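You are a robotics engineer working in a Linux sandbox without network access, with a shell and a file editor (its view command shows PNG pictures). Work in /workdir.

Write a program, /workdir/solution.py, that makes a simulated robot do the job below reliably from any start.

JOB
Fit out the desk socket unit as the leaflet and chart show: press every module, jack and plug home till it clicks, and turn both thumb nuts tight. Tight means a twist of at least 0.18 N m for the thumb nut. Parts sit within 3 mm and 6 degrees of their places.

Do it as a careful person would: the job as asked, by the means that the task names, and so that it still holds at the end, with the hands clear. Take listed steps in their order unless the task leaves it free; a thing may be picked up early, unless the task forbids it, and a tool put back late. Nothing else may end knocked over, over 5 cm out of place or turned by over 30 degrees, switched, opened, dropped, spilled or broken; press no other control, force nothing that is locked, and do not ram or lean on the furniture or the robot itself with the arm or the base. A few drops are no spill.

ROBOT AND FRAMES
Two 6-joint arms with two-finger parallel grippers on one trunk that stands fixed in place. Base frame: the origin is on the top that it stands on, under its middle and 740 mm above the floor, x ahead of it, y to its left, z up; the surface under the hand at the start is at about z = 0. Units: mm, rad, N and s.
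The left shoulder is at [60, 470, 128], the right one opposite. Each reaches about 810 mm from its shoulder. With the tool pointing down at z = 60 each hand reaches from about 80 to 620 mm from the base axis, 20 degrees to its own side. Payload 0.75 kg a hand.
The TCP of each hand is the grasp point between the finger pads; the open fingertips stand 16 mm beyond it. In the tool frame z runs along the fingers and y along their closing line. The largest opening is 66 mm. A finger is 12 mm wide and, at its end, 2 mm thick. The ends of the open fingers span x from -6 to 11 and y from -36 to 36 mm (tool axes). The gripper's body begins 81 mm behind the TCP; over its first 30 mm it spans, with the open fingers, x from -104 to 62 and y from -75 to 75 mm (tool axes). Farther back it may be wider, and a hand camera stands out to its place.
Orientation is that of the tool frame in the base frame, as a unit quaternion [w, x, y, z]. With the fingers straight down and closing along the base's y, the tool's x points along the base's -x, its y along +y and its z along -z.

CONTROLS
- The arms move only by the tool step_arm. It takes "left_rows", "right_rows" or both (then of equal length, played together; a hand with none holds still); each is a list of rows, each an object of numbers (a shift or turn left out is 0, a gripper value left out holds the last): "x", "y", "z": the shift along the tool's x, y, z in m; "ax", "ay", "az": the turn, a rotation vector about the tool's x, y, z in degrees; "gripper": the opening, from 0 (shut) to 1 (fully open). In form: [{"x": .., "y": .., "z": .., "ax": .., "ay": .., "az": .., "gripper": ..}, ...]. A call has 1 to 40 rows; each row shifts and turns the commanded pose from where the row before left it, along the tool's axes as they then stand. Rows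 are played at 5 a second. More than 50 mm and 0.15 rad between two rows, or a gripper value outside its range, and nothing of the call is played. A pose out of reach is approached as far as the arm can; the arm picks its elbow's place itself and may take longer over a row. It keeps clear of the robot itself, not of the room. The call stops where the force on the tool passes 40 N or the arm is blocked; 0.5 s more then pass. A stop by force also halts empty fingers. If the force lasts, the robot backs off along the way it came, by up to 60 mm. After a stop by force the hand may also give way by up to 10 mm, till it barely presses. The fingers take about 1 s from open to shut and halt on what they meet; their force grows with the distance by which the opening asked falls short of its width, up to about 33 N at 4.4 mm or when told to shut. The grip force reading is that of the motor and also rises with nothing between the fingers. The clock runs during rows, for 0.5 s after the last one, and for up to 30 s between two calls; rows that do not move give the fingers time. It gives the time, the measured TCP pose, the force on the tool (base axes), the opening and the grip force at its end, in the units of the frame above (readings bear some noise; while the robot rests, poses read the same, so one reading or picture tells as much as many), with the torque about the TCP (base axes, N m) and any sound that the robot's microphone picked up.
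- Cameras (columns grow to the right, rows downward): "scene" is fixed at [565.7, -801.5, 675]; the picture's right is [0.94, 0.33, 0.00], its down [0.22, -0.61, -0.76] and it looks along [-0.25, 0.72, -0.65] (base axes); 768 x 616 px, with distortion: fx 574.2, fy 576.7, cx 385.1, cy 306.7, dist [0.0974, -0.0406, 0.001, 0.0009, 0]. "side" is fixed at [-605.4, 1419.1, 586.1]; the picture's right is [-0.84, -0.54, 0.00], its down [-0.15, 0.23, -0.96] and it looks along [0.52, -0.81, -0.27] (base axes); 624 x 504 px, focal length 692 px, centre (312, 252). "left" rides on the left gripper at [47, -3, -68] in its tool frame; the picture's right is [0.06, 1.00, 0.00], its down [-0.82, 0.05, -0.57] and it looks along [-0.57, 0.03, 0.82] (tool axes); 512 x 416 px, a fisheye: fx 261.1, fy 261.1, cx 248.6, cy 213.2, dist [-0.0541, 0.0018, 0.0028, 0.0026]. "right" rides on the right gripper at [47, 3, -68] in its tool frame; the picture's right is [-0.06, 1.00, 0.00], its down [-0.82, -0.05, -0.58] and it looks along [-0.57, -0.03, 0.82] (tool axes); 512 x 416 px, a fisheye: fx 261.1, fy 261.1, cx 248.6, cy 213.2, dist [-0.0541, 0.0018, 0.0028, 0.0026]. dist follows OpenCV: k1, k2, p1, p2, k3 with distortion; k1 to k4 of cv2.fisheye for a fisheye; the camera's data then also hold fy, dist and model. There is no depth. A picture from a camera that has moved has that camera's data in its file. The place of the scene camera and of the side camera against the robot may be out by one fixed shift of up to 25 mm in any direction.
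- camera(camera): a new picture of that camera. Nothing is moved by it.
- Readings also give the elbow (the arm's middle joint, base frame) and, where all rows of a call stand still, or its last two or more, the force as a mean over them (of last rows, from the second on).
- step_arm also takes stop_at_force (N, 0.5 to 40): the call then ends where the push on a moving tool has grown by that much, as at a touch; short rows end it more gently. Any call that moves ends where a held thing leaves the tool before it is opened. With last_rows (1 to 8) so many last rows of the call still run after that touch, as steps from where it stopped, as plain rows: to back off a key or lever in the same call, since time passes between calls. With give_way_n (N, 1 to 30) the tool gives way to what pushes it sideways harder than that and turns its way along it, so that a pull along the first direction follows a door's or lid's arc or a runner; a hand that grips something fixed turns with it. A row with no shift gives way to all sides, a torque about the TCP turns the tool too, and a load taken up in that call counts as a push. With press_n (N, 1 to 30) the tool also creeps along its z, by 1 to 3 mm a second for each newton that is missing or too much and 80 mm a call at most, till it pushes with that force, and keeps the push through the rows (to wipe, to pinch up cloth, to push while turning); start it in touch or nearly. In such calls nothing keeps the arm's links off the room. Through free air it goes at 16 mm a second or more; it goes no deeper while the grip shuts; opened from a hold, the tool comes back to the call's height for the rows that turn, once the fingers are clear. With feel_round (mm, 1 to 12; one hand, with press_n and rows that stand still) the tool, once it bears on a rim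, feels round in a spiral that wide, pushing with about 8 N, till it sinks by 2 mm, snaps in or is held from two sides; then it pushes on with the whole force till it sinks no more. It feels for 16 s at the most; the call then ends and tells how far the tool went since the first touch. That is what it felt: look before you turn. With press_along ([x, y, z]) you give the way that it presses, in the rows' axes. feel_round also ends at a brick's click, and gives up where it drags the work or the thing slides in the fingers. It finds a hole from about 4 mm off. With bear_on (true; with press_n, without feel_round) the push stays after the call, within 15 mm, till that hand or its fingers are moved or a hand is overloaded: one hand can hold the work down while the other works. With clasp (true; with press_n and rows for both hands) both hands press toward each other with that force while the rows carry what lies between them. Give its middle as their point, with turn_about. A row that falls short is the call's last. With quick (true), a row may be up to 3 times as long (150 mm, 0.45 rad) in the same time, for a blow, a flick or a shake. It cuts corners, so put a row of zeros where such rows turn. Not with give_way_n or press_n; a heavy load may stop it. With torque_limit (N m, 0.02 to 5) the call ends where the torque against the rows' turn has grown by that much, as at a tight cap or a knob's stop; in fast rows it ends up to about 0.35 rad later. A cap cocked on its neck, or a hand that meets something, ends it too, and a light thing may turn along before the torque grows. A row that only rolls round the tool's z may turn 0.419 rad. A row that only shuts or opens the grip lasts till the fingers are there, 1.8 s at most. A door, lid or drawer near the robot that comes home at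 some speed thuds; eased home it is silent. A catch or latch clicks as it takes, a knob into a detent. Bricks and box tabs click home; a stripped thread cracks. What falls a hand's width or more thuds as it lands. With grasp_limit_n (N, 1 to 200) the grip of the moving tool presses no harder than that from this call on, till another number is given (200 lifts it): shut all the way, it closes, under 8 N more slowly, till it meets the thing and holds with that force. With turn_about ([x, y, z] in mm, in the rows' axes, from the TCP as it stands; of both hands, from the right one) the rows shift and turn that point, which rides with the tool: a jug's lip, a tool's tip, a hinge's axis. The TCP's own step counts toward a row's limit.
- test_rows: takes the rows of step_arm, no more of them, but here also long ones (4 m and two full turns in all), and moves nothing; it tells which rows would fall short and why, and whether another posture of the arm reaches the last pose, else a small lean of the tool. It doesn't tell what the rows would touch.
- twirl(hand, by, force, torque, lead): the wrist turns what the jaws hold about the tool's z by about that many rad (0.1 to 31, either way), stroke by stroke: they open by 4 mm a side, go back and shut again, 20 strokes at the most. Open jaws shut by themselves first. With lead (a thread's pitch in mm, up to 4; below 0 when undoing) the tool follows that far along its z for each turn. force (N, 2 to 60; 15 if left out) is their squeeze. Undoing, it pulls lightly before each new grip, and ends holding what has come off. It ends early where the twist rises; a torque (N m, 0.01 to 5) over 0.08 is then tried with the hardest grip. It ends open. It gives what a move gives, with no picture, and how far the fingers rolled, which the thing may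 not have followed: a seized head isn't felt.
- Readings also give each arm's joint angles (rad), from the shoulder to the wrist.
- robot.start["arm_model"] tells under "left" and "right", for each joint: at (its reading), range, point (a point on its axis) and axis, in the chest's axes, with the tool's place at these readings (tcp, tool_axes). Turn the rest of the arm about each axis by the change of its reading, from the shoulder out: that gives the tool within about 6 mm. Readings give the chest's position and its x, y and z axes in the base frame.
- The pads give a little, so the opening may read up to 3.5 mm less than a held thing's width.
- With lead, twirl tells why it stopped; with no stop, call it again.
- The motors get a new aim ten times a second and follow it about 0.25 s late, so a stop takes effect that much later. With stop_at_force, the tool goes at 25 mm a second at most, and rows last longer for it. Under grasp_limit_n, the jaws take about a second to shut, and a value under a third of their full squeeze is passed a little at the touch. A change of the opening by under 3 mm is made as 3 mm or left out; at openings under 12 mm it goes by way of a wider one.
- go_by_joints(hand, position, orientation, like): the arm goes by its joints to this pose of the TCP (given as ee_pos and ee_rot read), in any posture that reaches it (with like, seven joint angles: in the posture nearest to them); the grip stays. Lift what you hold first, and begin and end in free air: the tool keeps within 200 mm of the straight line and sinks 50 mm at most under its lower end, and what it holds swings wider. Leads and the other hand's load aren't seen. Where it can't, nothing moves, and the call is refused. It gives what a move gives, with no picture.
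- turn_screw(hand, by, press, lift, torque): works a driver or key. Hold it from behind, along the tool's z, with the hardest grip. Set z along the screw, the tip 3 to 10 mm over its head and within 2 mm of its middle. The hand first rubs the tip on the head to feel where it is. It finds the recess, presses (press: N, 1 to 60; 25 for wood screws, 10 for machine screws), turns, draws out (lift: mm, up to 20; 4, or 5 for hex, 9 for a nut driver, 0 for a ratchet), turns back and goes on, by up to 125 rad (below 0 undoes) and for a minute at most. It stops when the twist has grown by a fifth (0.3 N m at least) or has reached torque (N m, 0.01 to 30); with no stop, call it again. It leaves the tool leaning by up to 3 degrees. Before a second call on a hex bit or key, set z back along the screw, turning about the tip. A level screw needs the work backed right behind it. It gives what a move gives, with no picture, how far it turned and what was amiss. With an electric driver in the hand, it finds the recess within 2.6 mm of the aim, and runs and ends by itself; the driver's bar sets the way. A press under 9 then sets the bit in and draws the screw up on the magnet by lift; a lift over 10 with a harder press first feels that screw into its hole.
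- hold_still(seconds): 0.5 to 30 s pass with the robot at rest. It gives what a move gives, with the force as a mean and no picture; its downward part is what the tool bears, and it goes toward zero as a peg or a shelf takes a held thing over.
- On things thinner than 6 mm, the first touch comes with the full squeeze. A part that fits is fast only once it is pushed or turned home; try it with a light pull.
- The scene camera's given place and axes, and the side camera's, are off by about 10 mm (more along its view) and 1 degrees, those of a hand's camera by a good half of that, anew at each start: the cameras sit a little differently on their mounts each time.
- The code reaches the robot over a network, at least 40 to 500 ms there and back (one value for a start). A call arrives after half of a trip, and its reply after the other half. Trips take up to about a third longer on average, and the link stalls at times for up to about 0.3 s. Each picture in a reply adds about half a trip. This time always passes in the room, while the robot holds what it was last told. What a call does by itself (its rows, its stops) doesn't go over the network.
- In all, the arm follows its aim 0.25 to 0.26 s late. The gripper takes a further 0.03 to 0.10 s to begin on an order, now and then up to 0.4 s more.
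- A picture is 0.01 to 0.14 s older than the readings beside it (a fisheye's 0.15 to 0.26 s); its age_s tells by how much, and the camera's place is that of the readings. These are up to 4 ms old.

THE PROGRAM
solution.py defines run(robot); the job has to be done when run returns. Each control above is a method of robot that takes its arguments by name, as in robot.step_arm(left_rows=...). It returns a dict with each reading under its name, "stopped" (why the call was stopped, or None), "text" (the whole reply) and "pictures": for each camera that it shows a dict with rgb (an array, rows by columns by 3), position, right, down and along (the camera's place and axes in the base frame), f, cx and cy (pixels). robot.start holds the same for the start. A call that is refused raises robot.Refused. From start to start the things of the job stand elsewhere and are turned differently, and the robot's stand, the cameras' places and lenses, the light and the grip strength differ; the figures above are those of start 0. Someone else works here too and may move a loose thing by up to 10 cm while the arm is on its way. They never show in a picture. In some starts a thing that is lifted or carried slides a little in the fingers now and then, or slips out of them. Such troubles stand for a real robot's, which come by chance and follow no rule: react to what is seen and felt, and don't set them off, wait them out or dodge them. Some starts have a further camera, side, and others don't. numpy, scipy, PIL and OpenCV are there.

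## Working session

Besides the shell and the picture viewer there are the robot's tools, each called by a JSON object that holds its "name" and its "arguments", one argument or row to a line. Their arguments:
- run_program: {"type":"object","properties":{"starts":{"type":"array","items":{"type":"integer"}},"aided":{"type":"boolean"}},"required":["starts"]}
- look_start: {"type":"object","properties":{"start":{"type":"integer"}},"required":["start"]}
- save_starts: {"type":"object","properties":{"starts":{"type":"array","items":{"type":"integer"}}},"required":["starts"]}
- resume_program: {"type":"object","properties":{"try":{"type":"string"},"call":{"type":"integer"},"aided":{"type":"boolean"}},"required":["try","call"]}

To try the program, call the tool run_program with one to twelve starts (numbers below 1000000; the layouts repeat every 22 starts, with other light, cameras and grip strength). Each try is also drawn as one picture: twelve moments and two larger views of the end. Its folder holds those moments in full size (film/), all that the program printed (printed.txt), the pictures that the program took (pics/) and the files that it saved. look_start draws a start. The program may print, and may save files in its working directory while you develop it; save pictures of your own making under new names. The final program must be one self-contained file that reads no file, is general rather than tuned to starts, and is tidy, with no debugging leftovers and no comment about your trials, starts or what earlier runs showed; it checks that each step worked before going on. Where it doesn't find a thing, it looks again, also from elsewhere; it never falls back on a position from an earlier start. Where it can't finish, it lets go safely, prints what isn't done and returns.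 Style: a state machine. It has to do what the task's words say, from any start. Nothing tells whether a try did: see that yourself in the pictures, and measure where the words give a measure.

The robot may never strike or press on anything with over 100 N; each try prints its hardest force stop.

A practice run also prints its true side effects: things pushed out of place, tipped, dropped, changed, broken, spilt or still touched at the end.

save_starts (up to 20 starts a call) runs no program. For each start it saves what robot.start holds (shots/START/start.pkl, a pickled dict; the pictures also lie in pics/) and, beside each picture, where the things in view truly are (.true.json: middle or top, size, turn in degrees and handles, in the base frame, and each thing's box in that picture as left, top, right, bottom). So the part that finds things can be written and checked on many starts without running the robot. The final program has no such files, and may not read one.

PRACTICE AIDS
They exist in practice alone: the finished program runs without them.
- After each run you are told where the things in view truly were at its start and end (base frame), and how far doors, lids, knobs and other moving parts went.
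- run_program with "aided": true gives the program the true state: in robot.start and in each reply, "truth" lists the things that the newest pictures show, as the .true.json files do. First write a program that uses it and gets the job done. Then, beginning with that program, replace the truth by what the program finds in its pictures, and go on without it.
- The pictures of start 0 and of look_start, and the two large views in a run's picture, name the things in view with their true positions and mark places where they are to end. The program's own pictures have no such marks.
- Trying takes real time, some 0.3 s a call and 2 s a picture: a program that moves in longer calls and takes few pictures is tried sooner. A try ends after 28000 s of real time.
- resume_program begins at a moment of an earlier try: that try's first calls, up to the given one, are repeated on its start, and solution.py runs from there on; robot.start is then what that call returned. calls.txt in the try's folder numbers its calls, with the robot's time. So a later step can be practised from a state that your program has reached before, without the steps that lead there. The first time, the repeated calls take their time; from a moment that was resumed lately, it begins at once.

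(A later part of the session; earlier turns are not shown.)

```bash
cd /workdir; cat exp/lib.py exp/sv.py exp/det.py exp/det.sh exp/dbg.py; cat old/lab.py
```

```text
import glob,pickle,time,sys,os,re
for _f in sorted(glob.glob('/workdir/src/[a-y]_*.py')): exec(compile(open(_f).read(),_f,'exec'))
np.set_printoptions(suppress=True,linewidth=200,precision=2)
def tool(p,yaw=0,tilt=0,roll=0): return pose(p,rot_z(rad(yaw))@rot_y(rad(tilt))@rot_x(rad(roll))@DOWN)
def bgr(v): return np.clip(24*np.expm1(v.tone[:,:,::-1]/TONES),0,255).astype(np.uint8)
def overlay(v,items,s=2,box=None,gamma=1.0,rot=False,mask=False):
    im=bgr(v)
    if gamma!=1: im=(255*(im/255.)**gamma).astype(np.uint8)
    if mask: im[cv2.morphologyEx(v.free,cv2.MORPH_GRADIENT,np.ones((2,2),np.uint8))>0]=(255,0,0)
    x0,y0=0,0
    if box is not None:
        x0,y0,x1,y1=[int(b) for b in box]; im=cv2.copyMakeBorder(im,600,600,600,600,0)[y0+600:y1+600,x0+600:x1+600]
    im=cv2.resize(im,None,fx=s,fy=s,interpolation=cv2.INTER_CUBIC if s>1 else cv2.INTER_AREA)
    for k,(sh,T) in enumerate(items):
        idx=seen_points(v,sh,T,[it for j,it in enumerate(items) if j!=k],most=5000) if hasattr(sh,'n1') else slice(None)
        for u in (v.project(apply(T,sh.points[idx]))-(x0,y0)+0.5)*s-0.5:
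            cv2.circle(im,(int(u[0]*16),int(u[1]*16)),10 if s<4 else 14,[(0,255,0),(255,0,255),(0,255,255),(255,255,0)][k%4],-1,cv2.LINE_AA,4)
    return cv2.rotate(im,cv2.ROTATE_180) if rot else im
def zoom(v,p,r,items=(),size=300,gamma=.6,**kw):
    c=np.clip(v.project(p),-200,700); k=norm(v.project(p+v.T[:3,0]*r)-v.project(p)); k=min(max(int(k),8),250)
    return cv2.resize(overlay(v,list(items),size/2/k,(int(c[0])-k,int(c[1])-k,int(c[0])+k,int(c[1])+k),gamma=gamma,rot=True,**kw),(size,size))
def label(im,t):
    for k,l in enumerate(t.split('\n')):
        cv2.putText(im,l,(2,11+12*k),0,.4,(0,0,0),3); cv2.putText(im,l,(2,11+12*k),0,.4,(255,255,255),1)
    return im
def mont(ims,n,out):
    H=max(i.shape[0] for i in ims); W=max(i.shape[1] for i in ims)
    ims=[cv2.copyMakeBorder(i,0,H-i.shape[0],0,W-i.shape[1],0) for i in ims]
    while len(ims)%n: ims.append(np.zeros_like(ims[0]))
    cv2.imwrite(out,np.vstack([np.hstack(ims[i:i+n]) for i in range(0,len(ims),n)]))
def extra(text): return ' | '.join(l for l in text.split('\n') if l.strip() and not re.match(r'(t:|stops so far|left_|right_|chest|(left|right) joints allow)',l))
def pack(v): return (cv2.imencode('.png',v.tone)[1],{k:x for k,x in v.__dict__.items() if k not in('tone','free','unmasked','maps')})
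def unpack(e):
    v=View.__new__(View); v.__dict__.update(e[1]); v.tone=cv2.imdecode(e[0],1); v.maps=None
    v.free=np.zeros(v.tone.shape[:2],np.uint8); v.free[3:-3,3:-3]=1
    y,x=np.ogrid[:v.height,:v.width]; v.free[np.hypot(x-v.centre[0],y-v.centre[1])>262]=0; v.unmasked=v.free.copy()
    if hasattr(v,'tool'): mask_own_fingers(v,inv(v.tool)@v.T,v.opening)
    return v
def rectify(v,z,xr,yr,s=1):
    X,Y=np.meshgrid(np.arange(xr[1],xr[0],-1/s),np.arange(yr[1],yr[0],-1/s),indexing='ij'); uv=v.project(np.stack([X,Y,X*0+z],-1))
    return (sample(bgr(v),uv)*v.is_free(uv)[...,None]).astype(np.uint8)
import sys; sys.path.insert(0,'/workdir/exp')
from lib import *
import json
RUNS=sorted(glob.glob('/workdir/runs/02[56]_start*'),key=lambda p:int(p.split('start')[1])%22)
def load(path):
    d=pickle.load(open(path+'/survey.pkl','rb')); V=[unpack(e) for e in d['views']]; cal=d['cal']; U=cal.unit
    for v in V:
        g=cal.geometries[v.hand]; v.tool=g.tool(v.q); v.T=v.tool@g.eye; v.free=v.unmasked.copy(); mask_own_fingers(v,g.eye,v.opening)
        f=fit_shape([v],UNIT,U,firm(1.5,.3))
        if f.score>.5 and f.seen>60: v.T=U@inv(f.T)@v.T
    return V,U
def truth(path):
    k=int(path.split('start')[1])%22; out={}
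    for f in glob.glob(f'/workdir/shots/{k}/pics/*.true.json'):
        t=json.load(open(f)); t=t if isinstance(t,list) else t.get('things',t)
        for e in t: out[(e['name'],tuple(e['centre']))]=e
    return list(out.values())
import sys; sys.path.insert(0,'/workdir/exp')
from sv import *
NAME={'switch':'switch','socket':'socket','charging':'charging','carrier':'carrier','blank':'blank','purple':'video jack','green':'audio','yellow':'network','orange':'network','frame':'frame','charger':'phone','stick':'stick','receiver':'receiver','video dongle':'video dongle'}
def one(r,show=True):
    V,U=load(r); room=Room(make_things()); room.unit=U; t0=time.process_time(); DBG.clear()
    for v in V: read_table(v,room)
    frame=[t for t in room.things if t.firm][0]; find_frame(V,frame,room,U@pose((100,0,12)),15,4); t1=time.process_time()
    find_boards(V,room); t2=time.process_time()
    L=[t for t in room.things if t is not frame]; find_things(V,L,room,True); find_things(V,[t for t in L if t.merit<SURE],room,False,[apply(U,(0,bay_y(k),4)) for k in range(1,8)]); t3=time.process_time()
    tr=truth(r); fr=[e for e in tr if 'frame' in e['name']][0]; off=U[:3,3]-(np.round((np.array(fr['centre'])+5)/50)*50-5)*(1,0,0)+(100,0,0)-(0,fr['centre'][1],0)
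    out=[]; ims=[]
    for t in room.things:
        if t.pose is None: out.append('%s MISSING'%t.name); continue
        k=[v for n,v in NAME.items() if n in t.name]; c=[e for e in tr if k and k[0] in e['name']]
        d=min([norm(np.array(e['centre'])+off-t.middle) for e in c] or [0])
        if d>4 or t.merit<.7: out.append('%s m%.2f d%.1f'%(t.name,t.merit,d))
        wrong=[m for R in DBG for m,T,th in R if th is t and norm(apply(T,t.shape.middle)-t.middle)>15 and 'nut' not in t.name]
        if wrong and max(wrong)>t.merit-.1: out.append('%s %.2f rival %.2f'%(t.name,t.merit,max(wrong)))
        g=good_views(V,t.middle,room.shapes([t]),1)
        if g and not t.firm and (d>4 or t.merit<.7): ims.append(label(zoom(g[0],t.middle,max(t.shape.radius*1.2,25),[(t.shape,t.pose)],size=110),'%s %.2f'%(r[-2:],t.merit)))
    print(r[14:],'%.1f %.1f %.1f s'%(t1-t0,t2-t1,t3-t2),'|','; '.join(out),flush=True)
    pickle.dump(dict(U=U,furn=[T for _,T in room.furniture],poses={t.name:t.pose for t in room.things}),open(r+'/found.pkl','wb'))
    return ims
if __name__=='__main__':
    ims=[]
    for r in RUNS:
        if len(sys.argv)<2 or r.split('start')[1] in sys.argv[1:]: ims+=one(r)
    mont(ims,9,'/workdir/v/det%s.png'%sys.argv[1:2][0] if sys.argv[1:] else '/workdir/v/det.png')
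export OMP_NUM_THREADS=1; cd /workdir; rm -f v/det*.png; python exp/det.py 1 2 25 4 5 & python exp/det.py 28 7 30 10 35; wait; python -c "
import cv2,glob,numpy as np
cv2.imwrite('/workdir/v/a.png',np.vstack([cv2.imread(f) for f in glob.glob('/workdir/v/det*.png')]))"
import sys; sys.path.insert(0,'/workdir/exp')
from sv import *
def dbg(cases):
  ims=[]
  for k,name,p in cases:
    r=[r for r in RUNS if r.endswith('start%d'%k)][0]
    V,U=load(r); room=Room(make_things()); room.unit=U
    for v in V: read_table(v,room)
    d=pickle.load(open(r+'/found.pkl','rb')); room.furniture=[(b[0],T) for b,T in zip(BOARDS,d['furn'])]
    fr=[t for t in room.things if t.firm][0]; fr.pose=d['poses']['top frame']
    t=[t for t in room.things if t.name==name][0]; spot=np.r_[p,0.][:3]; o=room.shapes()
    votes=Votes(V,o,36 if t.shape.face is not None else 6); DBG2.clear(); sp=votes.spots(t.colour,45 if t.shape.face is not None else t.shape.radius*1.2,12,[])
    near=[(i,(s-spot).round()) for i,s in enumerate(sp) if norm(s-spot)<30]
    f=examine(V,t,spot,o,t.rests[:2] if name=='charger' else t.rests[:1]); W=good_views(V,spot+8*EZ,o,4)
    DBG2.append(1); print(k,name,'spots',near,'%.2f %.2f'%(f.score,f.merit),[('%.2f'%merit_of([v],t,f.T,o),np.round(face_error(v,t.shape,f.T,o),2).tolist() if t.shape.face is not None else '') for v in W],apply(f.T,t.shape.middle)-spot)
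    ims+=[zoom(v,apply(f.T,t.shape.middle),max(t.shape.radius*1.2,25),[(t.shape,f.T)],size=130) for v in (W*4)[:4]]
  mont(ims,8,'/workdir/v/a.png')
if __name__=='__main__': dbg(eval(sys.argv[1]))
from lib import *
UNIT=unit_shape()
def locate(v,sh,U,rng=30):
    idx=seen_points(v,sh,U,most=200)
    if len(idx)<30: return Fit(U)
    c=apply(U,sh.points[idx]).mean(0); res=[]
    for a in (-6,-3,0,3,6):
        for dx in np.arange(-rng,rng+1,15):
            for dy in np.arange(-rng,rng+1,15):
                res.append(scan(v,sh,pose(c+(dx,dy,0),rot_z(rad(a)))@pose(-c)@U,idx,10))
    res.sort(key=lambda r:-r[0])
    return max((fit_shape([v],sh,T,firm(30,6),reaches=(10,7,5,3,2)) for _,T in res[:5]),key=lambda f:f.score)
class Lab(Body):
    def __init__(s,robot,U):
        super().__init__(robot); s.cal=Calibration({h:a.geometry for h,a in s.arms.items()},U); s.ims=[]; s.n=0; s.views=[]; s.out=open('log.txt','w')
        s.L,s.R=s.arms['left'],s.arms['right']
    def p(s,*a): print('%d %.0f'%(s.n,s.time),*a,file=s.out,flush=True)
    def call(s,name,**k):
        s.n+=1; r=super().call(name,**k); e=extra(r['text'])
        if e or r['stopped']: s.p('  TEXT',e,'STOP',r['stopped'])
        return r
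    def look(s,arm,tag=''):
        s.n+=1; v=super().look(arm); s.views.append((tag,cv2.imencode('.png',v.rgb)[1],{k:x for k,x in v.__dict__.items() if k not in('rgb','tone','free','unmasked')})); return v
    def state(s): return dict(arms={h:a.__dict__ for h,a in s.arms.items()},cal=s.cal)
    def save(s,name='state'):
        pickle.dump(s.state(),open(name+'.pkl','wb')); s.p('saved',name)
    def restore(s,path):
        d=pickle.load(open(path,'rb')); s.cal=d['cal']
        for h,a in s.arms.items(): q=a.q; a.__dict__.update(d['arms'][h])
    def finish(s):
        pickle.dump(s.views,open('views.pkl','wb'))
        if s.ims: mont(s.ims,5,'mont.png')
    def hop(s,arm,T,z=150,**k):
        C=arm.tool; P=[shifted(C,EZ*max(0,z-C[2,3])),shifted(T,EZ*max(0,z-T[2,3])),T]
        s.follow({arm:arm.sweep([q for q in map(arm.geometry.joints,P) if q is not None])},**k)
    def calibrate(s):
        y0=s.cal.unit[1,3]; x0=s.cal.unit[0,3]
        for h,g in SIDE.items(): s.hop(s.arms[h],tool((260,g*380,220)))
        for h,g in SIDE.items():
            arm=s.arms[h]; W=[]
            for p,yaw,tilt in [((-45,110,170),0,0),((-15,140,150),-80,0),((-15,120,150),50,10),((-85,60,130),-30,-15),((30,170,130),20,15),((-95,200,200),-100,-20)]:
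                s.hop(arm,tool((x0+p[0],g*p[1]+y0,p[2]),g*yaw,tilt),0); v=s.look(arm,'cal'); f=locate(v,UNIT,s.cal.unit,30 if len(W)<2 else 15); W.append(v)
                if f.score>.55: s.cal.add(v,f); s.cal.solve(3)
                s.p(h,'cal %.2f'%f.score)
            M=arm.geometry.mount
            for v in W: v.T=M; v.free=v.unmasked
            F=finger_shape(arm.width)
            f=max((fit_shape(W[:3],F,pose(d),firm(4,.6),reaches=(9,5,3,2),anchor=np.eye(4)) for d in [(0,0,0),(0,0,3),(0,0,-3),(2,0,0),(-2,0,0)]),key=lambda f:f.score)
            s.cal.mounts[h]=(inv(f.T)@M,firm(.25,.15)); s.p('fingers %.2f'%f.score,f.T[:3,3],np.degrees(log_rot(f.T[:3,:3])))
            s.cal.solve(3); s.hop(arm,tool((260,g*380,220)))
        s.cal.unit_free=False; s.U=s.cal.unit; s.p('unit',s.U[:3,3])
    def lying(s,sh,R):
        c=sh.corners@R.T; m=R@sh.middle; return pose((-m[0],-m[1],-c[:,2].min()),R)
    def find(s,v,sh,p,R,yaws=range(0,360,10),r=24):
        B=s.lying(sh,R); res=[]
        for a in yaws:
            T=pose((p[0],p[1],0),rot_z(rad(a)))@B; idx=seen_points(v,sh,T,most=120)
            if len(idx)>10: res.append(scan(v,sh,T,idx,r))
        res.sort(key=lambda r:-r[0])
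        return max((fit_shape([v],sh,T,firm((5,5,.7),(1,1,10)),reaches=(7,5,3,2)) for _,T in res[:6]),key=lambda f:f.score)
    def show(s,v,items,p=None,r=45): s.ims.append(zoom(v,apply(items[0][1],items[0][0].middle) if p is None else p,r,items))
    def grip(s,arm,w,n=4): s.play({arm:[arm.command]*n},{arm:w}); s.p('grip',arm.width,arm.squeeze)
    def err(s,arm,T): d=difference(arm.tool,T); return np.r_[d[:3],np.degrees(d[3:])]
def grasp_at(point,closing,approach):
    """tool pose whose finger tips' middle is at point"""
    y,z=unit(closing),unit(approach); R=np.array([np.cross(y,z),y,z]).T
    return pose(point-R@TIP,R)
def best_flip(arm,Ts):
    return min(Ts,key=lambda T:(lambda q:9 if q is None else abs(q[5]))(arm.geometry.joints(T)))
def pick(s,arm,sh,p,R,yaws,point,axis,opening=66,z=85,appr=None):
    s.hop(arm,tool((p[0],p[1],z)),widths={arm:opening}); v=s.look(arm); f=s.find(v,sh,p,R,yaws); P=f.T
    gs=lambda P:[grasp_at(apply(P,point),g*P[:3,axis],-EZ+P[:3,axis]*P[2,axis]) for g in (1,-1)]
    G=best_flip(arm,gs(P)); H=shifted(G,EZ*22); s.hop(arm,H,z)
    v=s.look(arm); f=fit_shape([v],sh,P,firm((3,3,1),(1,1,3))); s.p('refit %.2f'%f.score,f.T[:3,3]); P=f.T
    G=min(gs(P),key=lambda T:norm(T-G))
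    s.follow({arm:arm.line(arm.tool,G,7)}); s.p('down err',s.err(arm,G)); s.grip(arm,0); A=inv(arm.tool)@P
    s.follow({arm:arm.line(arm.tool,shifted(G,EZ*70),20)}); v=s.look(arm)
    f=fit_shape([v],sh,v.tool@A,firm((2,1,1.5),(1,5,1),v.tool[:3,:3])); B=inv(v.tool)@f.T; d=difference(B,A); s.p('in hand %.2f'%f.score,d[:3],np.degrees(d[3:]),arm.width); s.show(v,[(sh,f.T)],r=sh.radius*1.2)
    return B
def insert(s,arm,sh,B,seat,depth,host=None,off=(0,0),press=20,feel=3,show=True,flips=(0,1),zhop=130):
    seat=max([seat@pose(R=rot_z(np.pi*k)) for k in flips],key=lambda S:margin(arm,S@inv(B))); s.p('seat x',seat[:3,0],'margin',margin(arm,seat@inv(B)))
    s.hop(arm,shifted(seat,EZ*(depth+10))@inv(B),zhop)
    v=s.look(arm); f=fit_shape([v],sh,v.tool@B,firm((1,.5,1),(.5,2,.5),v.tool[:3,:3])); B=inv(v.tool)@f.T
    hs,H0=host or (UNIT,s.U)
    u=fit_shape([v],hs,H0,firm((1,1,.6),(.15,.15,.15 if host is None else 2)),[(sh,f.T)]); S=u.T@inv(H0)@seat; s.p('hover %.2f %.2f'%(f.score,u.score),(S-seat)[:3,3])
    if show: s.show(v,[(sh,f.T),(hs,u.T)],r=sh.radius*1.6)
    over=shifted(S,EZ*(depth+2)+(*off,0))@inv(B); s.follow({arm:arm.line(arm.tool,over,3)}); s.p('over',(arm.tool@B)[:3,3]-S[:3,3],arm.force)
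    t=s.time; s.play({arm:[arm.command]*3},press_n=press,feel_round=feel,press_along=(-arm.tool[2,:3]).tolist()); s.p('felt %.1f s'%(s.time-t),(arm.tool@B)[:3,3]-S[:3,3],arm.force,arm.width)
    return B,S,u
def check(s,arm,sh,B,S,hs,u,opening=66,up=40):
    arm.command=arm.q-friction(arm.hand,arm.q)[0]
    s.grip(arm,opening); P=arm.tool@B; s.follow({arm:arm.line(arm.tool,arm.tool@pose((0,0,-up)),20)}); s.p('up',arm.tool[:3,3],arm.force)
    v=s.look(arm); u2=fit_shape([v],hs,u.T,firm(.6,.15),[(sh,P)]); f=max((fit_shape([v],sh,shifted(P,EZ*dz),firm(3,2),[(hs,u2.T)]) for dz in (0,4,8)),key=lambda f:f.score); d=difference(f.T,u2.T@inv(u.T)@S); s.p('after %.2f'%f.score,d[:3],np.degrees(d[3:])); s.show(v,[(sh,f.T),(hs,u2.T)],r=sh.radius*1.6)
    return f.T
def box_gap(P,boxes):
    d=np.maximum(boxes[None,:,0]-P[:,None],P[:,None]-boxes[None,:,1]); return (norm(np.maximum(d,0),axis=2)+np.minimum(d.max(2),0)).min(1)
def hand_gap(A,wa,B,wb):
    a,b=Gripper.at(wa),Gripper.at(wb); X=inv(B)@A
    f=box_gap(apply(X,a.points),b.boxes); body=a.margins>5
    return f[~body].min(), min(f[body].min(),box_gap(apply(inv(X),b.points[b.margins>5]),a.boxes).min())
def margin(arm,T):
    q=arm.geometry.joints(T,False)
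    if q is None: return -1
    return min((q-JOINT_LOW).min(),(JOINT_HIGH-q).min(),q[4]-.25,q[2]-.45)
def meeting(a,ga,b,gb,n=6000):
    """part poses where arm a with tool ga (in part frame) and arm b with gb both reach"""
    rng=np.random.default_rng(0); best=[]
    for R in Rotation.random(n,random_state=1).as_matrix():
        if max((R@ga[:3,2])[2],(R@gb[:3,2])[2])>0: continue
        for x in (250,300):
            P=pose((x,0,210),R); best.append((min(margin(a,P@ga),margin(b,P@gb),.45)-.05*((R@ga[:3,2])[2]+(R@gb[:3,2])[2]),P))
    return max(best,key=lambda t:t[0])
def rows_to(arm,way):
    keep=arm.command; r=arm.rows(way); arm.command=keep; return r
def pick2(s,arm,sh,p,R,yaws,grasps,opening,z=85,R2=None):
    """grasps: tool poses in the part frame"""
    s.hop(arm,tool((p[0],p[1],z),0 if R2 is None else R2),widths={arm:opening}); v=s.look(arm); f=s.find(v,sh,p,R,yaws); P=f.T; s.p('found %.2f'%f.score,P[:3,3])
    g=max(grasps,key=lambda g:margin(arm,P@g)); G=P@g; s.hop(arm,G@pose((0,0,-25)),z)
    v=s.look(arm); f=fit_shape([v],sh,P,firm((3,3,1),(2,2,4))); s.p('refit %.2f'%f.score,f.T[:3,3]); P=f.T; G=P@g
    s.follow({arm:arm.line(arm.tool,G,7)}); s.p('down err',s.err(arm,G),'tip',apply(arm.tool,TIP),arm.force); s.grip(arm,0); A=inv(arm.tool)@P
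    s.follow({arm:arm.line(arm.tool,shifted(G,EZ*70),20)})
    return inhand(s,arm,sh,A)
def inhand(s,arm,sh,A,others=()):
    v=s.look(arm); f=fit_shape([v],sh,v.tool@A,firm((2,1,1.5),(2,6,2),v.tool[:3,:3]),others); B=inv(v.tool)@f.T; d=difference(B,A); s.p('in hand %.2f'%f.score,d[:3],np.degrees(d[3:]),arm.width); s.show(v,[(sh,f.T)],r=sh.radius*1.4)
    return B
def handover(s,a,B,b,grasps,sh,opening,giveopen):
    ga=inv(B); opts=[(meeting(a,ga,b,g,1500),g) for g in grasps]
    (m,P),g=max(opts,key=lambda o:min(hand_gap(ga,a.width,o[1],opening)[1],45)/100+o[0][0]); s.p('meet',m,hand_gap(ga,a.width,g,opening),P[:3,3])
    s.hop(a,P@ga,200); P=a.tool@B; s.hop(b,P@g@pose((0,0,-90)),200,widths={b:opening})
    s.p('TEST',s.robot.test_rows(**{b.hand+'_rows':rows_to(b,b.line(b.tool,P@g,10))})['text']); s.n+=1
    s.follow({b:b.line(b.tool,P@g@pose((0,0,-22)),15)}); v=s.look(b); P=a.tool@B
    f=fit_shape([v],sh,P,firm(2,2),[(Gripper.at(a.width),a.tool)]); d=difference(f.T,P); s.p('seen by taker %.2f'%f.score,d[:3],np.degrees(d[3:])); s.show(v,[(sh,f.T)],r=60); P=f.T
    s.follow({b:b.line(b.tool,P@g,6)}); s.p('at',s.err(b,P@g),b.force,a.force); s.grip(b,0); s.p('forces',b.force,a.force); A=inv(b.tool)@P
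    s.grip(a,giveopen); s.follow({a:a.line(a.tool,a.tool@pose((0,0,-60)),15)})
    B=inhand(s,b,sh,A); s.hop(a,tool((260,380*SIDE[a.hand],220)),0); return B

def resume(robot,path,n):
    robot.start=pickle.load(open('/workdir/shots/0/start.pkl','rb'))
    s=Lab(robot,pose((345,-15,0))); s.restore('/workdir/runs/'+path); s.U=s.cal.unit; s.n=n; return s
def pick3(s,arm,sh,P,grasps,opening,z=130,back=25,lift=70,others=()):
    g=max(grasps,key=lambda g:margin(arm,P@g)); s.p('margin',margin(arm,P@g)); s.hop(arm,P@g@pose((0,0,-back)),z,widths={arm:opening})
    v=s.look(arm); f=max((fit_shape([v],sh,nudged(P,np.r_[dx,dy,0,0,0,0]),firm((3,3,1),(2,2,4)),others,reaches=(9,6,3,2)) for dx,dy in ((0,0),(2,0),(-2,0),(0,2),(0,-2))),key=lambda f:f.score); s.p('refit %.2f'%f.score,(f.T-P)[:3,3]); P=f.T; G=P@g; s.show(v,[(sh,P)],r=sh.radius*1.3)
    s.follow({arm:arm.line(arm.tool,G,7)}); s.p('down err',s.err(arm,G),'tip',apply(arm.tool,TIP),arm.force); s.grip(arm,0); A=inv(arm.tool)@P
    s.follow({arm:arm.line(arm.tool,shifted(G,EZ*15),5)}); s.p('pull',arm.force); s.follow({arm:arm.line(arm.tool,shifted(G,EZ*lift),20)})
    return inhand(s,arm,sh,A)
def park(s,arm): s.hop(arm,tool((260,380*SIDE[arm.hand],220)),170)
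def press(s,arm,point,force,closing=EY,z=140):
    G=max([grasp_at(point,g*closing,-EZ) for g in (1,-1)],key=lambda T:margin(arm,T)); s.hop(arm,shifted(G,EZ*8),z,widths={arm:0})
    s.follow({arm:arm.line(arm.tool,shifted(G,EZ*2),3)}); s.p('tip',apply(arm.tool,TIP)-point,arm.force)
    for f in force:
        t=s.time; s.play({arm:[arm.command]*8},press_n=f); s.p('pressed',f,'%.1f s'%(s.time-t),apply(arm.tool,TIP)-point,arm.force)
    arm.command=arm.q.copy(); s.follow({arm:arm.line(arm.tool,shifted(arm.tool,EZ*40),20)}); s.p('up',apply(arm.tool,TIP)-point)
KJ=np.array([60,265,227,40,60,10.])
def bearing(arm,q,point,force):
    p,a,T=chain(arm.hand,q); return np.cross(a,point-p)@force/1000/KJ
def push(s,arm,point,force,n=3,rest=2):
    """straight push from where the arm is"""
    q=arm.q; c=q-friction(arm.hand,q)[0]+bearing(arm,q,point,force)
    s.play({arm:[arm.command+(c-arm.command)*k for k in np.arange(1,n+1)/n]+[c]*rest})
def finger_press(s,arm,point,forces,z=170):
    G=max([grasp_at(point,g*EY,-EZ) for g in (1,-1)],key=lambda T:margin(arm,T)); s.hop(arm,shifted(G,EZ*8),z,widths={arm:0})
    s.follow({arm:arm.line(arm.tool,shifted(G,EZ*1),3)})
    for f in forces+(0,): push(s,arm,point,-EZ*f); s.p('fingers',f,apply(arm.tool,TIP)-point,arm.force)
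    s.follow({arm:arm.line(arm.tool,shifted(arm.tool,EZ*40),20)})
```

```bash
cd /workdir; df -h . | tail -1; du -sh runs; ls runs/026_start2 runs/026_start2/pics | head -24; head -5 runs/026_start2/calls.txt; grep -h "TEXT" runs/0[12]*/log.txt | sed -E 's/^[0-9]+ [0-9]+ +//; s/-?[0-9]+(\.[0-9]+)?/N/g' | sort | uniq -c | sort -rn | cut -c1-420 | head -24
```

```text
/dev/vda        252G  2.4G   79G   3% /
766M	runs
runs/026_start2:
calls.txt
film
film.png
found.pkl
log.txt
pics
printed.txt
solution.py
survey.pkl

runs/026_start2/pics:
000_left.json
000_left.png
000_right.json
000_right.png
000_scene.json
000_scene.png
000_side.json
000_side.png
005_left.json
005_left.png
008_left.json
008_left.png
1 3.0 s step_arm
2 6.0 s step_arm
3 9.4 s step_arm
4 9.4 s camera
5 16.0 s step_arm
     26 TEXT stops so far: N, the hardest at N N STOP None
     10 TEXT fingers rolled: N | strokes: N STOP None
      6 TEXT the left tool went since the first touch: [N, N, N] | stopped in row N (left hand): it sank and bears again, or is held from two sides; the commanded pose is now the measured one STOP stopped in row N (left hand): it sank and bears again, or is held from two sides; the commanded pose is now the measured one
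      4 TEXT the right tool went since the first touch: [N, N, N] | heard: snap | stopped in row N (right hand): it sank and bears again, or is held from two sides; the commanded pose is now the measured one STOP stopped in row N (right hand): it sank and bears again, or is held from two sides; the commanded pose is now the measured one
      4 TEXT the right tool went since the first touch: [N, N, N] STOP None
      4 TEXT the left tool went since the first touch: [N, N, N] | heard: snap | stopped in row N (left hand): it sank and bears again, or is held from two sides; the commanded pose is now the measured one STOP stopped in row N (left hand): it sank and bears again, or is held from two sides; the commanded pose is now the measured one
      2 TEXT the left tool went since the first touch: [N, N, N] STOP None
      2 TEXT stopped in row N (right hand): the force on the tool passed its limit at N N (the readings are from after the stop); the commanded pose is now the measured one STOP stopped in row N (right hand): the force on the tool passed its limit at N N (the readings are from after the stop); the commanded pose is now the measured one
      2 TEXT stopped in row N (left hand): the force on the tool passed its limit at N N (the readings are from after the stop); the commanded pose is now the measured one STOP stopped in row N (left hand): the force on the tool passed its limit at N N (the readings are from after the stop); the commanded pose is now the measured one
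      2 TEXT heard: snap STOP None
      2 TEXT heard: pop STOP None
      2 TEXT fingers rolled: N | strokes: N | stopped: the jaws are shut, and hold nothing STOP the jaws are shut, and hold nothing
      1 TEXT the right tool went since the first touch: [N, N, N] | stopped in row N (right hand): it sank and bears again, or is held from two sides; the commanded pose is now the measured one STOP stopped in row N (right hand): it sank and bears again, or is held from two sides; the commanded pose is now the measured one
      1 TEXT stops so far: N, the hardest at N N | stopped in row N (right hand): the force on the tool passed its limit at N N (the readings are from after the stop); the commanded pose is now the measured one STOP stopped in row N (right hand): the force on the tool passed its limit at N N (the readings are from after the stop); the commanded pose is now the measured one
      1 TEXT right hand out of reach, approached as far as the arm can: row N (row N: the arm would meet the robot's body; short by N mm and N rad) STOP None
      1 TEXT right hand out of reach, approached as far as the arm can: row N (row N: joint N at its end (N is at the shoulder); short by N mm and N rad) STOP None
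      1 TEXT fingers rolled: N | strokes: N | stopped: the twist at the wrist rose to the torque asked for STOP the twist at the wrist rose to the torque asked for
      1 TEXT fingers rolled: N | strokes: N | stopped: the grip shut on nothing STOP the grip shut on nothing
```

```bash
cd /workdir; cat runs/018_*/solution.py; cat runs/018_*/log.txt | cut -c1-220 | tail -22; for r in 022 023 024; do grep -l twirl runs/${r}_*/solution.py; done
```

```text
import sys; sys.path.insert(0,'/workdir/exp')
from lab import *
def run(robot):
    late=robot.start['t']>400
    s=resume(robot,*(('015_start0/receiver.pkl',226) if late else ('012_start0/bay5.pkl',44))); L,R=s.L,s.R
    try:
        W=lambda x,y,z=0: apply(s.U,(x-345,y+15,z))
        top=lambda z,ax=EY:[grasp_at(np.array([0,0,z]),g*ax,-EZ) for g in (1,-1)]
        if late:
            sh=charger_shape(); P=s.U@pose((0,96,31.5)); g=max(top(45),key=lambda g:margin(L,P@g))
            s.hop(L,shifted(P@g,EZ*25),170,widths={L:50}); s.follow({L:L.line(L.tool,P@g,7)}); s.grip(L,0); z=L.tool[:3,3]; s.p('held',L.force)
            for k in (2,3,3): s.play({L:L.commands(L.line(L.tool,shifted(L.tool,EZ*k),2),relax=False)}); s.p('pull',L.tool[:3,3]-z,L.force)
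            for f in (10,20,30): s.play({L:[L.command]*8},press_n=f); s.p('push',f,L.tool[:3,3]-z,L.force)
            v=s.look(L); s.show(v,[(sh,P)])
            L.command=L.q.copy(); s.grip(L,50); s.follow({L:L.line(L.tool,shifted(L.tool,EZ*40),20)}); park(s,L)
            sh=module_shape('socket'); s.hop(R,tool(W(344,-159,120),-90),170,widths={R:66}); v=s.look(R)
            f=max((fit_shape([v],sh,pose(W(344,-158,48),rot_x(rad(a))@rot_y(rad(b)))@pose((0,0,-21)),firm(5,15),reaches=(12,9,6,3,2)) for a in (-20,-10,0,10,20) for b in (-20,-10,0,10,20)),key=lambda f:f.score)
            s.p('cocked',f.score,f.T[:3,3],f.T[:3,2]); s.show(v,[(sh,f.T)])
            B=pick3(s,R,sh,f.T,top(33,EX),66,z=150,lift=60)
            B,S,u=insert(s,R,sh,B,s.U@pose((0,bay_y(3),8)),30,press=22,show=False,zhop=230) if 0 else (B,0,0)
            s.hop(R,tool(W(345,-400,60),-90),170); B=inhand(s,R,sh,B); H=pose(W(345,-400,1.5),s.U[:3,:3]); H=max([H,H@pose(R=rot_z(np.pi))],key=lambda S:margin(R,S@inv(B)))
            s.follow({R:R.line(R.tool,H@inv(B),7)}); s.grip(R,66); H=R.tool@B; s.follow({R:R.line(R.tool,shifted(R.tool,EZ*60),20)}); s.save('socket')
            hs=sh; sh=plug_shape()
            B=pick3(s,R,sh,pose((158.44,-13.2,0),rot_z(rad(87.7))),[grasp_at(np.array([0,0,25.]),g*EX,(0,math.sin(rad(t)),-math.cos(rad(t)))) for g in (1,-1) for t in (15,-15)],30,z=170)
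            B,S,u=insert(s,R,sh,B,H@pose((0,0,24)),18,host=(hs,H),press=20,zhop=170)
            for f in (20,30): s.play({R:[R.command]*8},press_n=f,press_along=(-R.tool[2,:3]).tolist()); s.p('more',(R.tool@B)[:3,3]-S[:3,3],R.force)
            check(s,R,sh,B,S,hs,u,36); park(s,R); s.save('plug')
        else:
            sh=frame_shape(); F=s.U@pose((100,0,12)); g={}; A={}; B={}
            for arm in (L,R):
                k=SIDE[arm.hand]; g[arm]=grasp_at(np.array([0,k*165,3.]),k*EX,-EZ); s.p(g[arm][:3,0],margin(arm,F@g[arm])); s.hop(arm,shifted(F@g[arm],EZ*30),110,widths={arm:66})
                v=s.look(arm); f=fit_shape([v],sh,F,firm((2,2,.5),.3)); A[arm]=f.T; s.p('frame %.2f'%f.score,(f.T-F)[:3,3]); s.show(v,[(sh,f.T)],apply(F,(0,k*175,5)),60)
            both=lambda P,step:s.follow({a:a.line(a.tool,P(a),step) for a in (L,R)})
            both(lambda a:A[a]@g[a],7); s.p(L.force,R.force,s.err(L,A[L]@g[L]),s.err(R,A[R]@g[R])); s.play({a:[a.command]*5 for a in (L,R)},{L:0,R:0}); s.p(L.width,R.width,L.force,R.force)
            for a in (L,R): B[a]=inv(a.tool)@A[a]
            T0={a:a.tool for a in (L,R)}
            s.follow({a:[a.joints(shifted(T0[a],EZ*z)) for z in np.linspace(5,66,7)] for a in (L,R)}); s.p(L.force,R.force)
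            S=s.U@pose((0,0,38)); s.follow({a:[a.joints(shifted(T0[a],EZ*66+(S-F)[:3,3]*(k,k,0))) for k in np.linspace(.05,1,9)] for a in (L,R)}); s.p(L.force,R.force)
            for a in (L,R):
                k=SIDE[a.hand]; v=s.look(a); f=fit_shape([v],sh,v.tool@B[a],firm(1.5,1.5)); B[a]=inv(v.tool)@f.T; u=fit_shape([v],UNIT,s.U,firm(1,.2),[(sh,f.T)]); A[a]=u.T
                s.p('hover %.2f %.2f'%(f.score,u.score),apply(f.T,(0,k*STUD_Y,0))-apply(u.T,(0,k*STUD_Y,STUD_TOP))); s.show(v,[(sh,f.T),(UNIT,u.T)],apply(f.T,(0,k*175,5)),60)
            gap=lambda a:apply(a.tool@B[a],(0,SIDE[a.hand]*STUD_Y,0))-apply(A[a],(0,SIDE[a.hand]*STUD_Y,STUD_TOP))
            s.follow({a:[a.joints(shifted(a.tool,(EZ*2-gap(a))*k)) for k in (.25,.5,.75,1)] for a in (L,R)}); s.p('over',gap(L),gap(R),L.force,R.force); s.save('over')
            for a in (L,R):
                t=s.time; s.play({a:[a.command]*3},press_n=8,feel_round=3); s.p('felt %.1f'%(s.time-t),gap(L),gap(R),L.force,R.force)
                for b in (L,R): v=s.look(b); s.show(v,[(sh,b.tool@B[b]),(UNIT,A[b])],apply(b.tool@B[b],(0,SIDE[b.hand]*175,5)),60)
            s.play({a:[a.command]*10 for a in (L,R)},press_n=8); s.p('pressed',gap(L),gap(R),L.force,R.force)
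            for a in (L,R): a.command=a.q.copy()
            s.play({a:[a.command]*5 for a in (L,R)},{L:66,R:66}); both(lambda a:shifted(a.tool,EZ*40),20)
            for b in (L,R): v=s.look(b); s.show(v,[(sh,A[b]@pose((0,0,38))),(UNIT,A[b])],apply(A[b],(0,SIDE[b.hand]*175,45)),60); park(s,b)
            s.save('frame')
    finally: s.finish()
44 0 [0. 1. 0.] 0.5580303544893249
46 127 frame 0.60 [-0.1  -1.25 -0.15]
46 127 [ 0. -1.  0.] 0.5882475985357013
48 133 frame 0.60 [ 0.39  1.52 -1.3 ]
49 136 [-1.3  1.4 -0.4] [ 1.2  0.1 -1.3] [-0.09  0.64  0.08  0.26 -0.08  0.22] [ 0.17 -1.22 -0.14 -0.11  0.03 -0.08]
50 138 57.6 57.6 [-0.9  0.9  0.4] [-1.8  0.2 -0.6]
51 141 [ 2.  -1.9 -0.9] [ 0.6  0.8 -0.8]
52 144 [-1.   2.2 -2. ] [ 2.3  2.  -1. ]
53 144 hover 0.52 0.62 [ 2.78  1.66 16.49]
54 144 hover 0.48 0.67 [ 1.69  2.19 16.05]
55 148 over [-2.2  -1.54  2.48] [-0.19 -1.12  2.75] [ 0.   1.3 -1.5] [-2.2 -2.9 -2.4]
55 148 saved over
56 156   TEXT the left tool went since the first touch: [1.5, 1.5, -22.5] | stopped in row 3 (left hand): it sank and bears again, or is held from two sides; the commanded pose is now the measured one STOP stopped in row
56 156 felt 8.2 [  2.04  -0.67 -22.55] [-1.86  0.91  3.68] [ 1.8 -0.4  5.5] [-0.9  0.5 -1.2]
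59 179   TEXT the right tool went since the first touch: [0.4, 0.2, -1.5] STOP None
59 179 felt 22.4 [  1.2    0.58 -24.51] [  1.22   1.11 -25.76] [-0.5  1.  -1.5] [ 1.1 -1.5 10.4]
62 183 pressed [  1.54   0.08 -25.2 ] [  1.23   1.05 -25.69] [-1.3  0.7  6.2] [-0.9 -3.1  5.7]
68 199 saved frame
runs/022_start0/solution.py
```

```bash
cd /workdir; f=$(grep -l "twist at the wrist" runs/0[12]*/log.txt); echo $f; cat $(dirname $f)/solution.py | cut -c1-330; cut -c1-200 $f | head -40
```

```text
runs/022_start0/log.txt
import sys; sys.path.insert(0,'/workdir/exp')
from lab import *
def run(robot):
    s=resume(robot,'021_start0/ready.pkl',86); L,R=s.L,s.R; sh=nut_shape(); S=s.U@pose((0,-STUD_Y,48))
    at=lambda:apply(R.tool,TIP*(0,0,1))-S[:3,3]
    try:
        s.p('start',at()); s.grip(R,0); s.p('shut',at())
        P=shifted(S,EZ*8)
        for by,lead in ((1.5,None),(1.5,None),(1.5,1.0),(1.5,1.0),(12.6,1.0),(12.6,1.0),(12.6,1.0),(12.6,1.0),(12.6,1.0),(3,1.0)):
            t=s.time; s.call('twirl',hand='right',by=by,force=15,torque=0.25,**({'lead':lead} if lead else {})); s.p('twirl %.1f'%(s.time-t),at(),R.force,R.torque,R.width,R.q[5]); v=s.look(R)
            f=max((fit_shape([v],sh,shifted(P,-EZ*d),firm((1,1,2),1)) for d in (0,2)),key=lambda f:f.score); P=f.T; s.p('nut %.2f'%f.score,P[:3,3]-S[:3,3])
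            if by>2: s.show(v,[(sh,P)],r=30)
    finally: s.finish()
86 0 start [ 2.66 -0.63 12.74]
87 237 grip 24.5 33.5
87 237 shut [ 3.47 -0.56 12.22]
88 244   TEXT fingers rolled: 1.501 | strokes: 2 STOP None
88 244 twirl 7.4 [-0.17 -2.39 11.91] [3.3 2.6 0.2] [-0.09  0.05  0.06] 38.9 2.313826357619705
89 244 nut 0.66 [-0.75 -0.56  7.17]
90 267   TEXT fingers rolled: 1.501 | strokes: 2 STOP None
90 267 twirl 23.0 [-1.61 -0.03 11.7 ] [-0.2  0.4  1.1] [-0.05  0.03  0.02] 38.5 1.722202814747061
91 267 nut 0.59 [-0.22 -0.67  6.92]
92 283   TEXT fingers rolled: 1.501 | strokes: 2 STOP None
92 283 twirl 15.7 [-2.    0.62 11.31] [ 0.4  2.3 -0.2] [-0.12  0.08  0.  ] 38.5 2.1745425296750605
93 283 nut 0.67 [-0.41 -0.57  6.56]
94 299   TEXT fingers rolled: 1.501 | strokes: 2 STOP None
94 299 twirl 15.9 [-1.87  1.27 11.11] [0.9 1.2 1.2] [-0.1   0.07  0.03] 38.5 2.6224567086439095
95 299 nut 0.75 [-1.13 -0.33  6.79]
96 361   TEXT fingers rolled: 12.601 | strokes: 6 STOP None
96 361 twirl 62.5 [ 0.71 -0.03  8.27] [ 1.1  1.2 -0.1] [-0.01  0.01  0.02] 38.5 -0.5186445741846089
97 361 nut 0.54 [0.06 0.73 5.82]
98 415   TEXT fingers rolled: 12.601 | strokes: 6 STOP None
98 415 twirl 53.5 [ 0.92 -0.02  6.76] [ 0.2  0.7 -0.7] [ 0.06 -0.09  0.02] 38.5 -0.5006488214125638
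99 415 nut 0.56 [0.1  0.92 3.35]
100 474   TEXT fingers rolled: 8.5 | strokes: 5 | stopped: the twist at the wrist rose to the torque asked for STOP the twist at the wrist rose to the torque asked for
100 474 twirl 59.2 [-0.32 -0.79  6.32] [-0.2 -0.2  1.2] [-0.07  0.   -0.02] 65.9 1.1911351109949793
101 474 nut 0.65 [ 0.18 -0.41  1.69]
102 509   TEXT fingers rolled: 1.047 | strokes: 1 | stopped: the grip shut on nothing STOP the grip shut on nothing
102 509 twirl 34.6 [9.18 7.58 0.76] [-0.7 -0.5  1.3] [-0.01  0.   -0.15] 43.2 -0.8620429467273127
103 509 nut 0.28 [ 0.32  0.26 -0.68]
104 512   TEXT fingers rolled: 0.0 | strokes: 0 | stopped: the jaws are shut, and hold nothing STOP the jaws are shut, and hold nothing
104 512 twirl 3.6 [9.3  7.04 0.77] [-2.3 -2.1  1.7] [-0.04 -0.07 -0.12] 42.8 -0.8410819874808155
105 512 nut 0.32 [ 0.55  0.35 -1.96]
106 516   TEXT fingers rolled: 0.0 | strokes: 0 | stopped: the jaws are shut, and hold nothing STOP the jaws are shut, and hold nothing
106 516 twirl 3.6 [9.3  6.67 1.06] [-2.  -1.7  0.4] [-0.02 -0.06 -0.1 ] 42.8 -0.825488265181711
107 516 nut 0.31 [ 0.43  0.14 -0.56]
```

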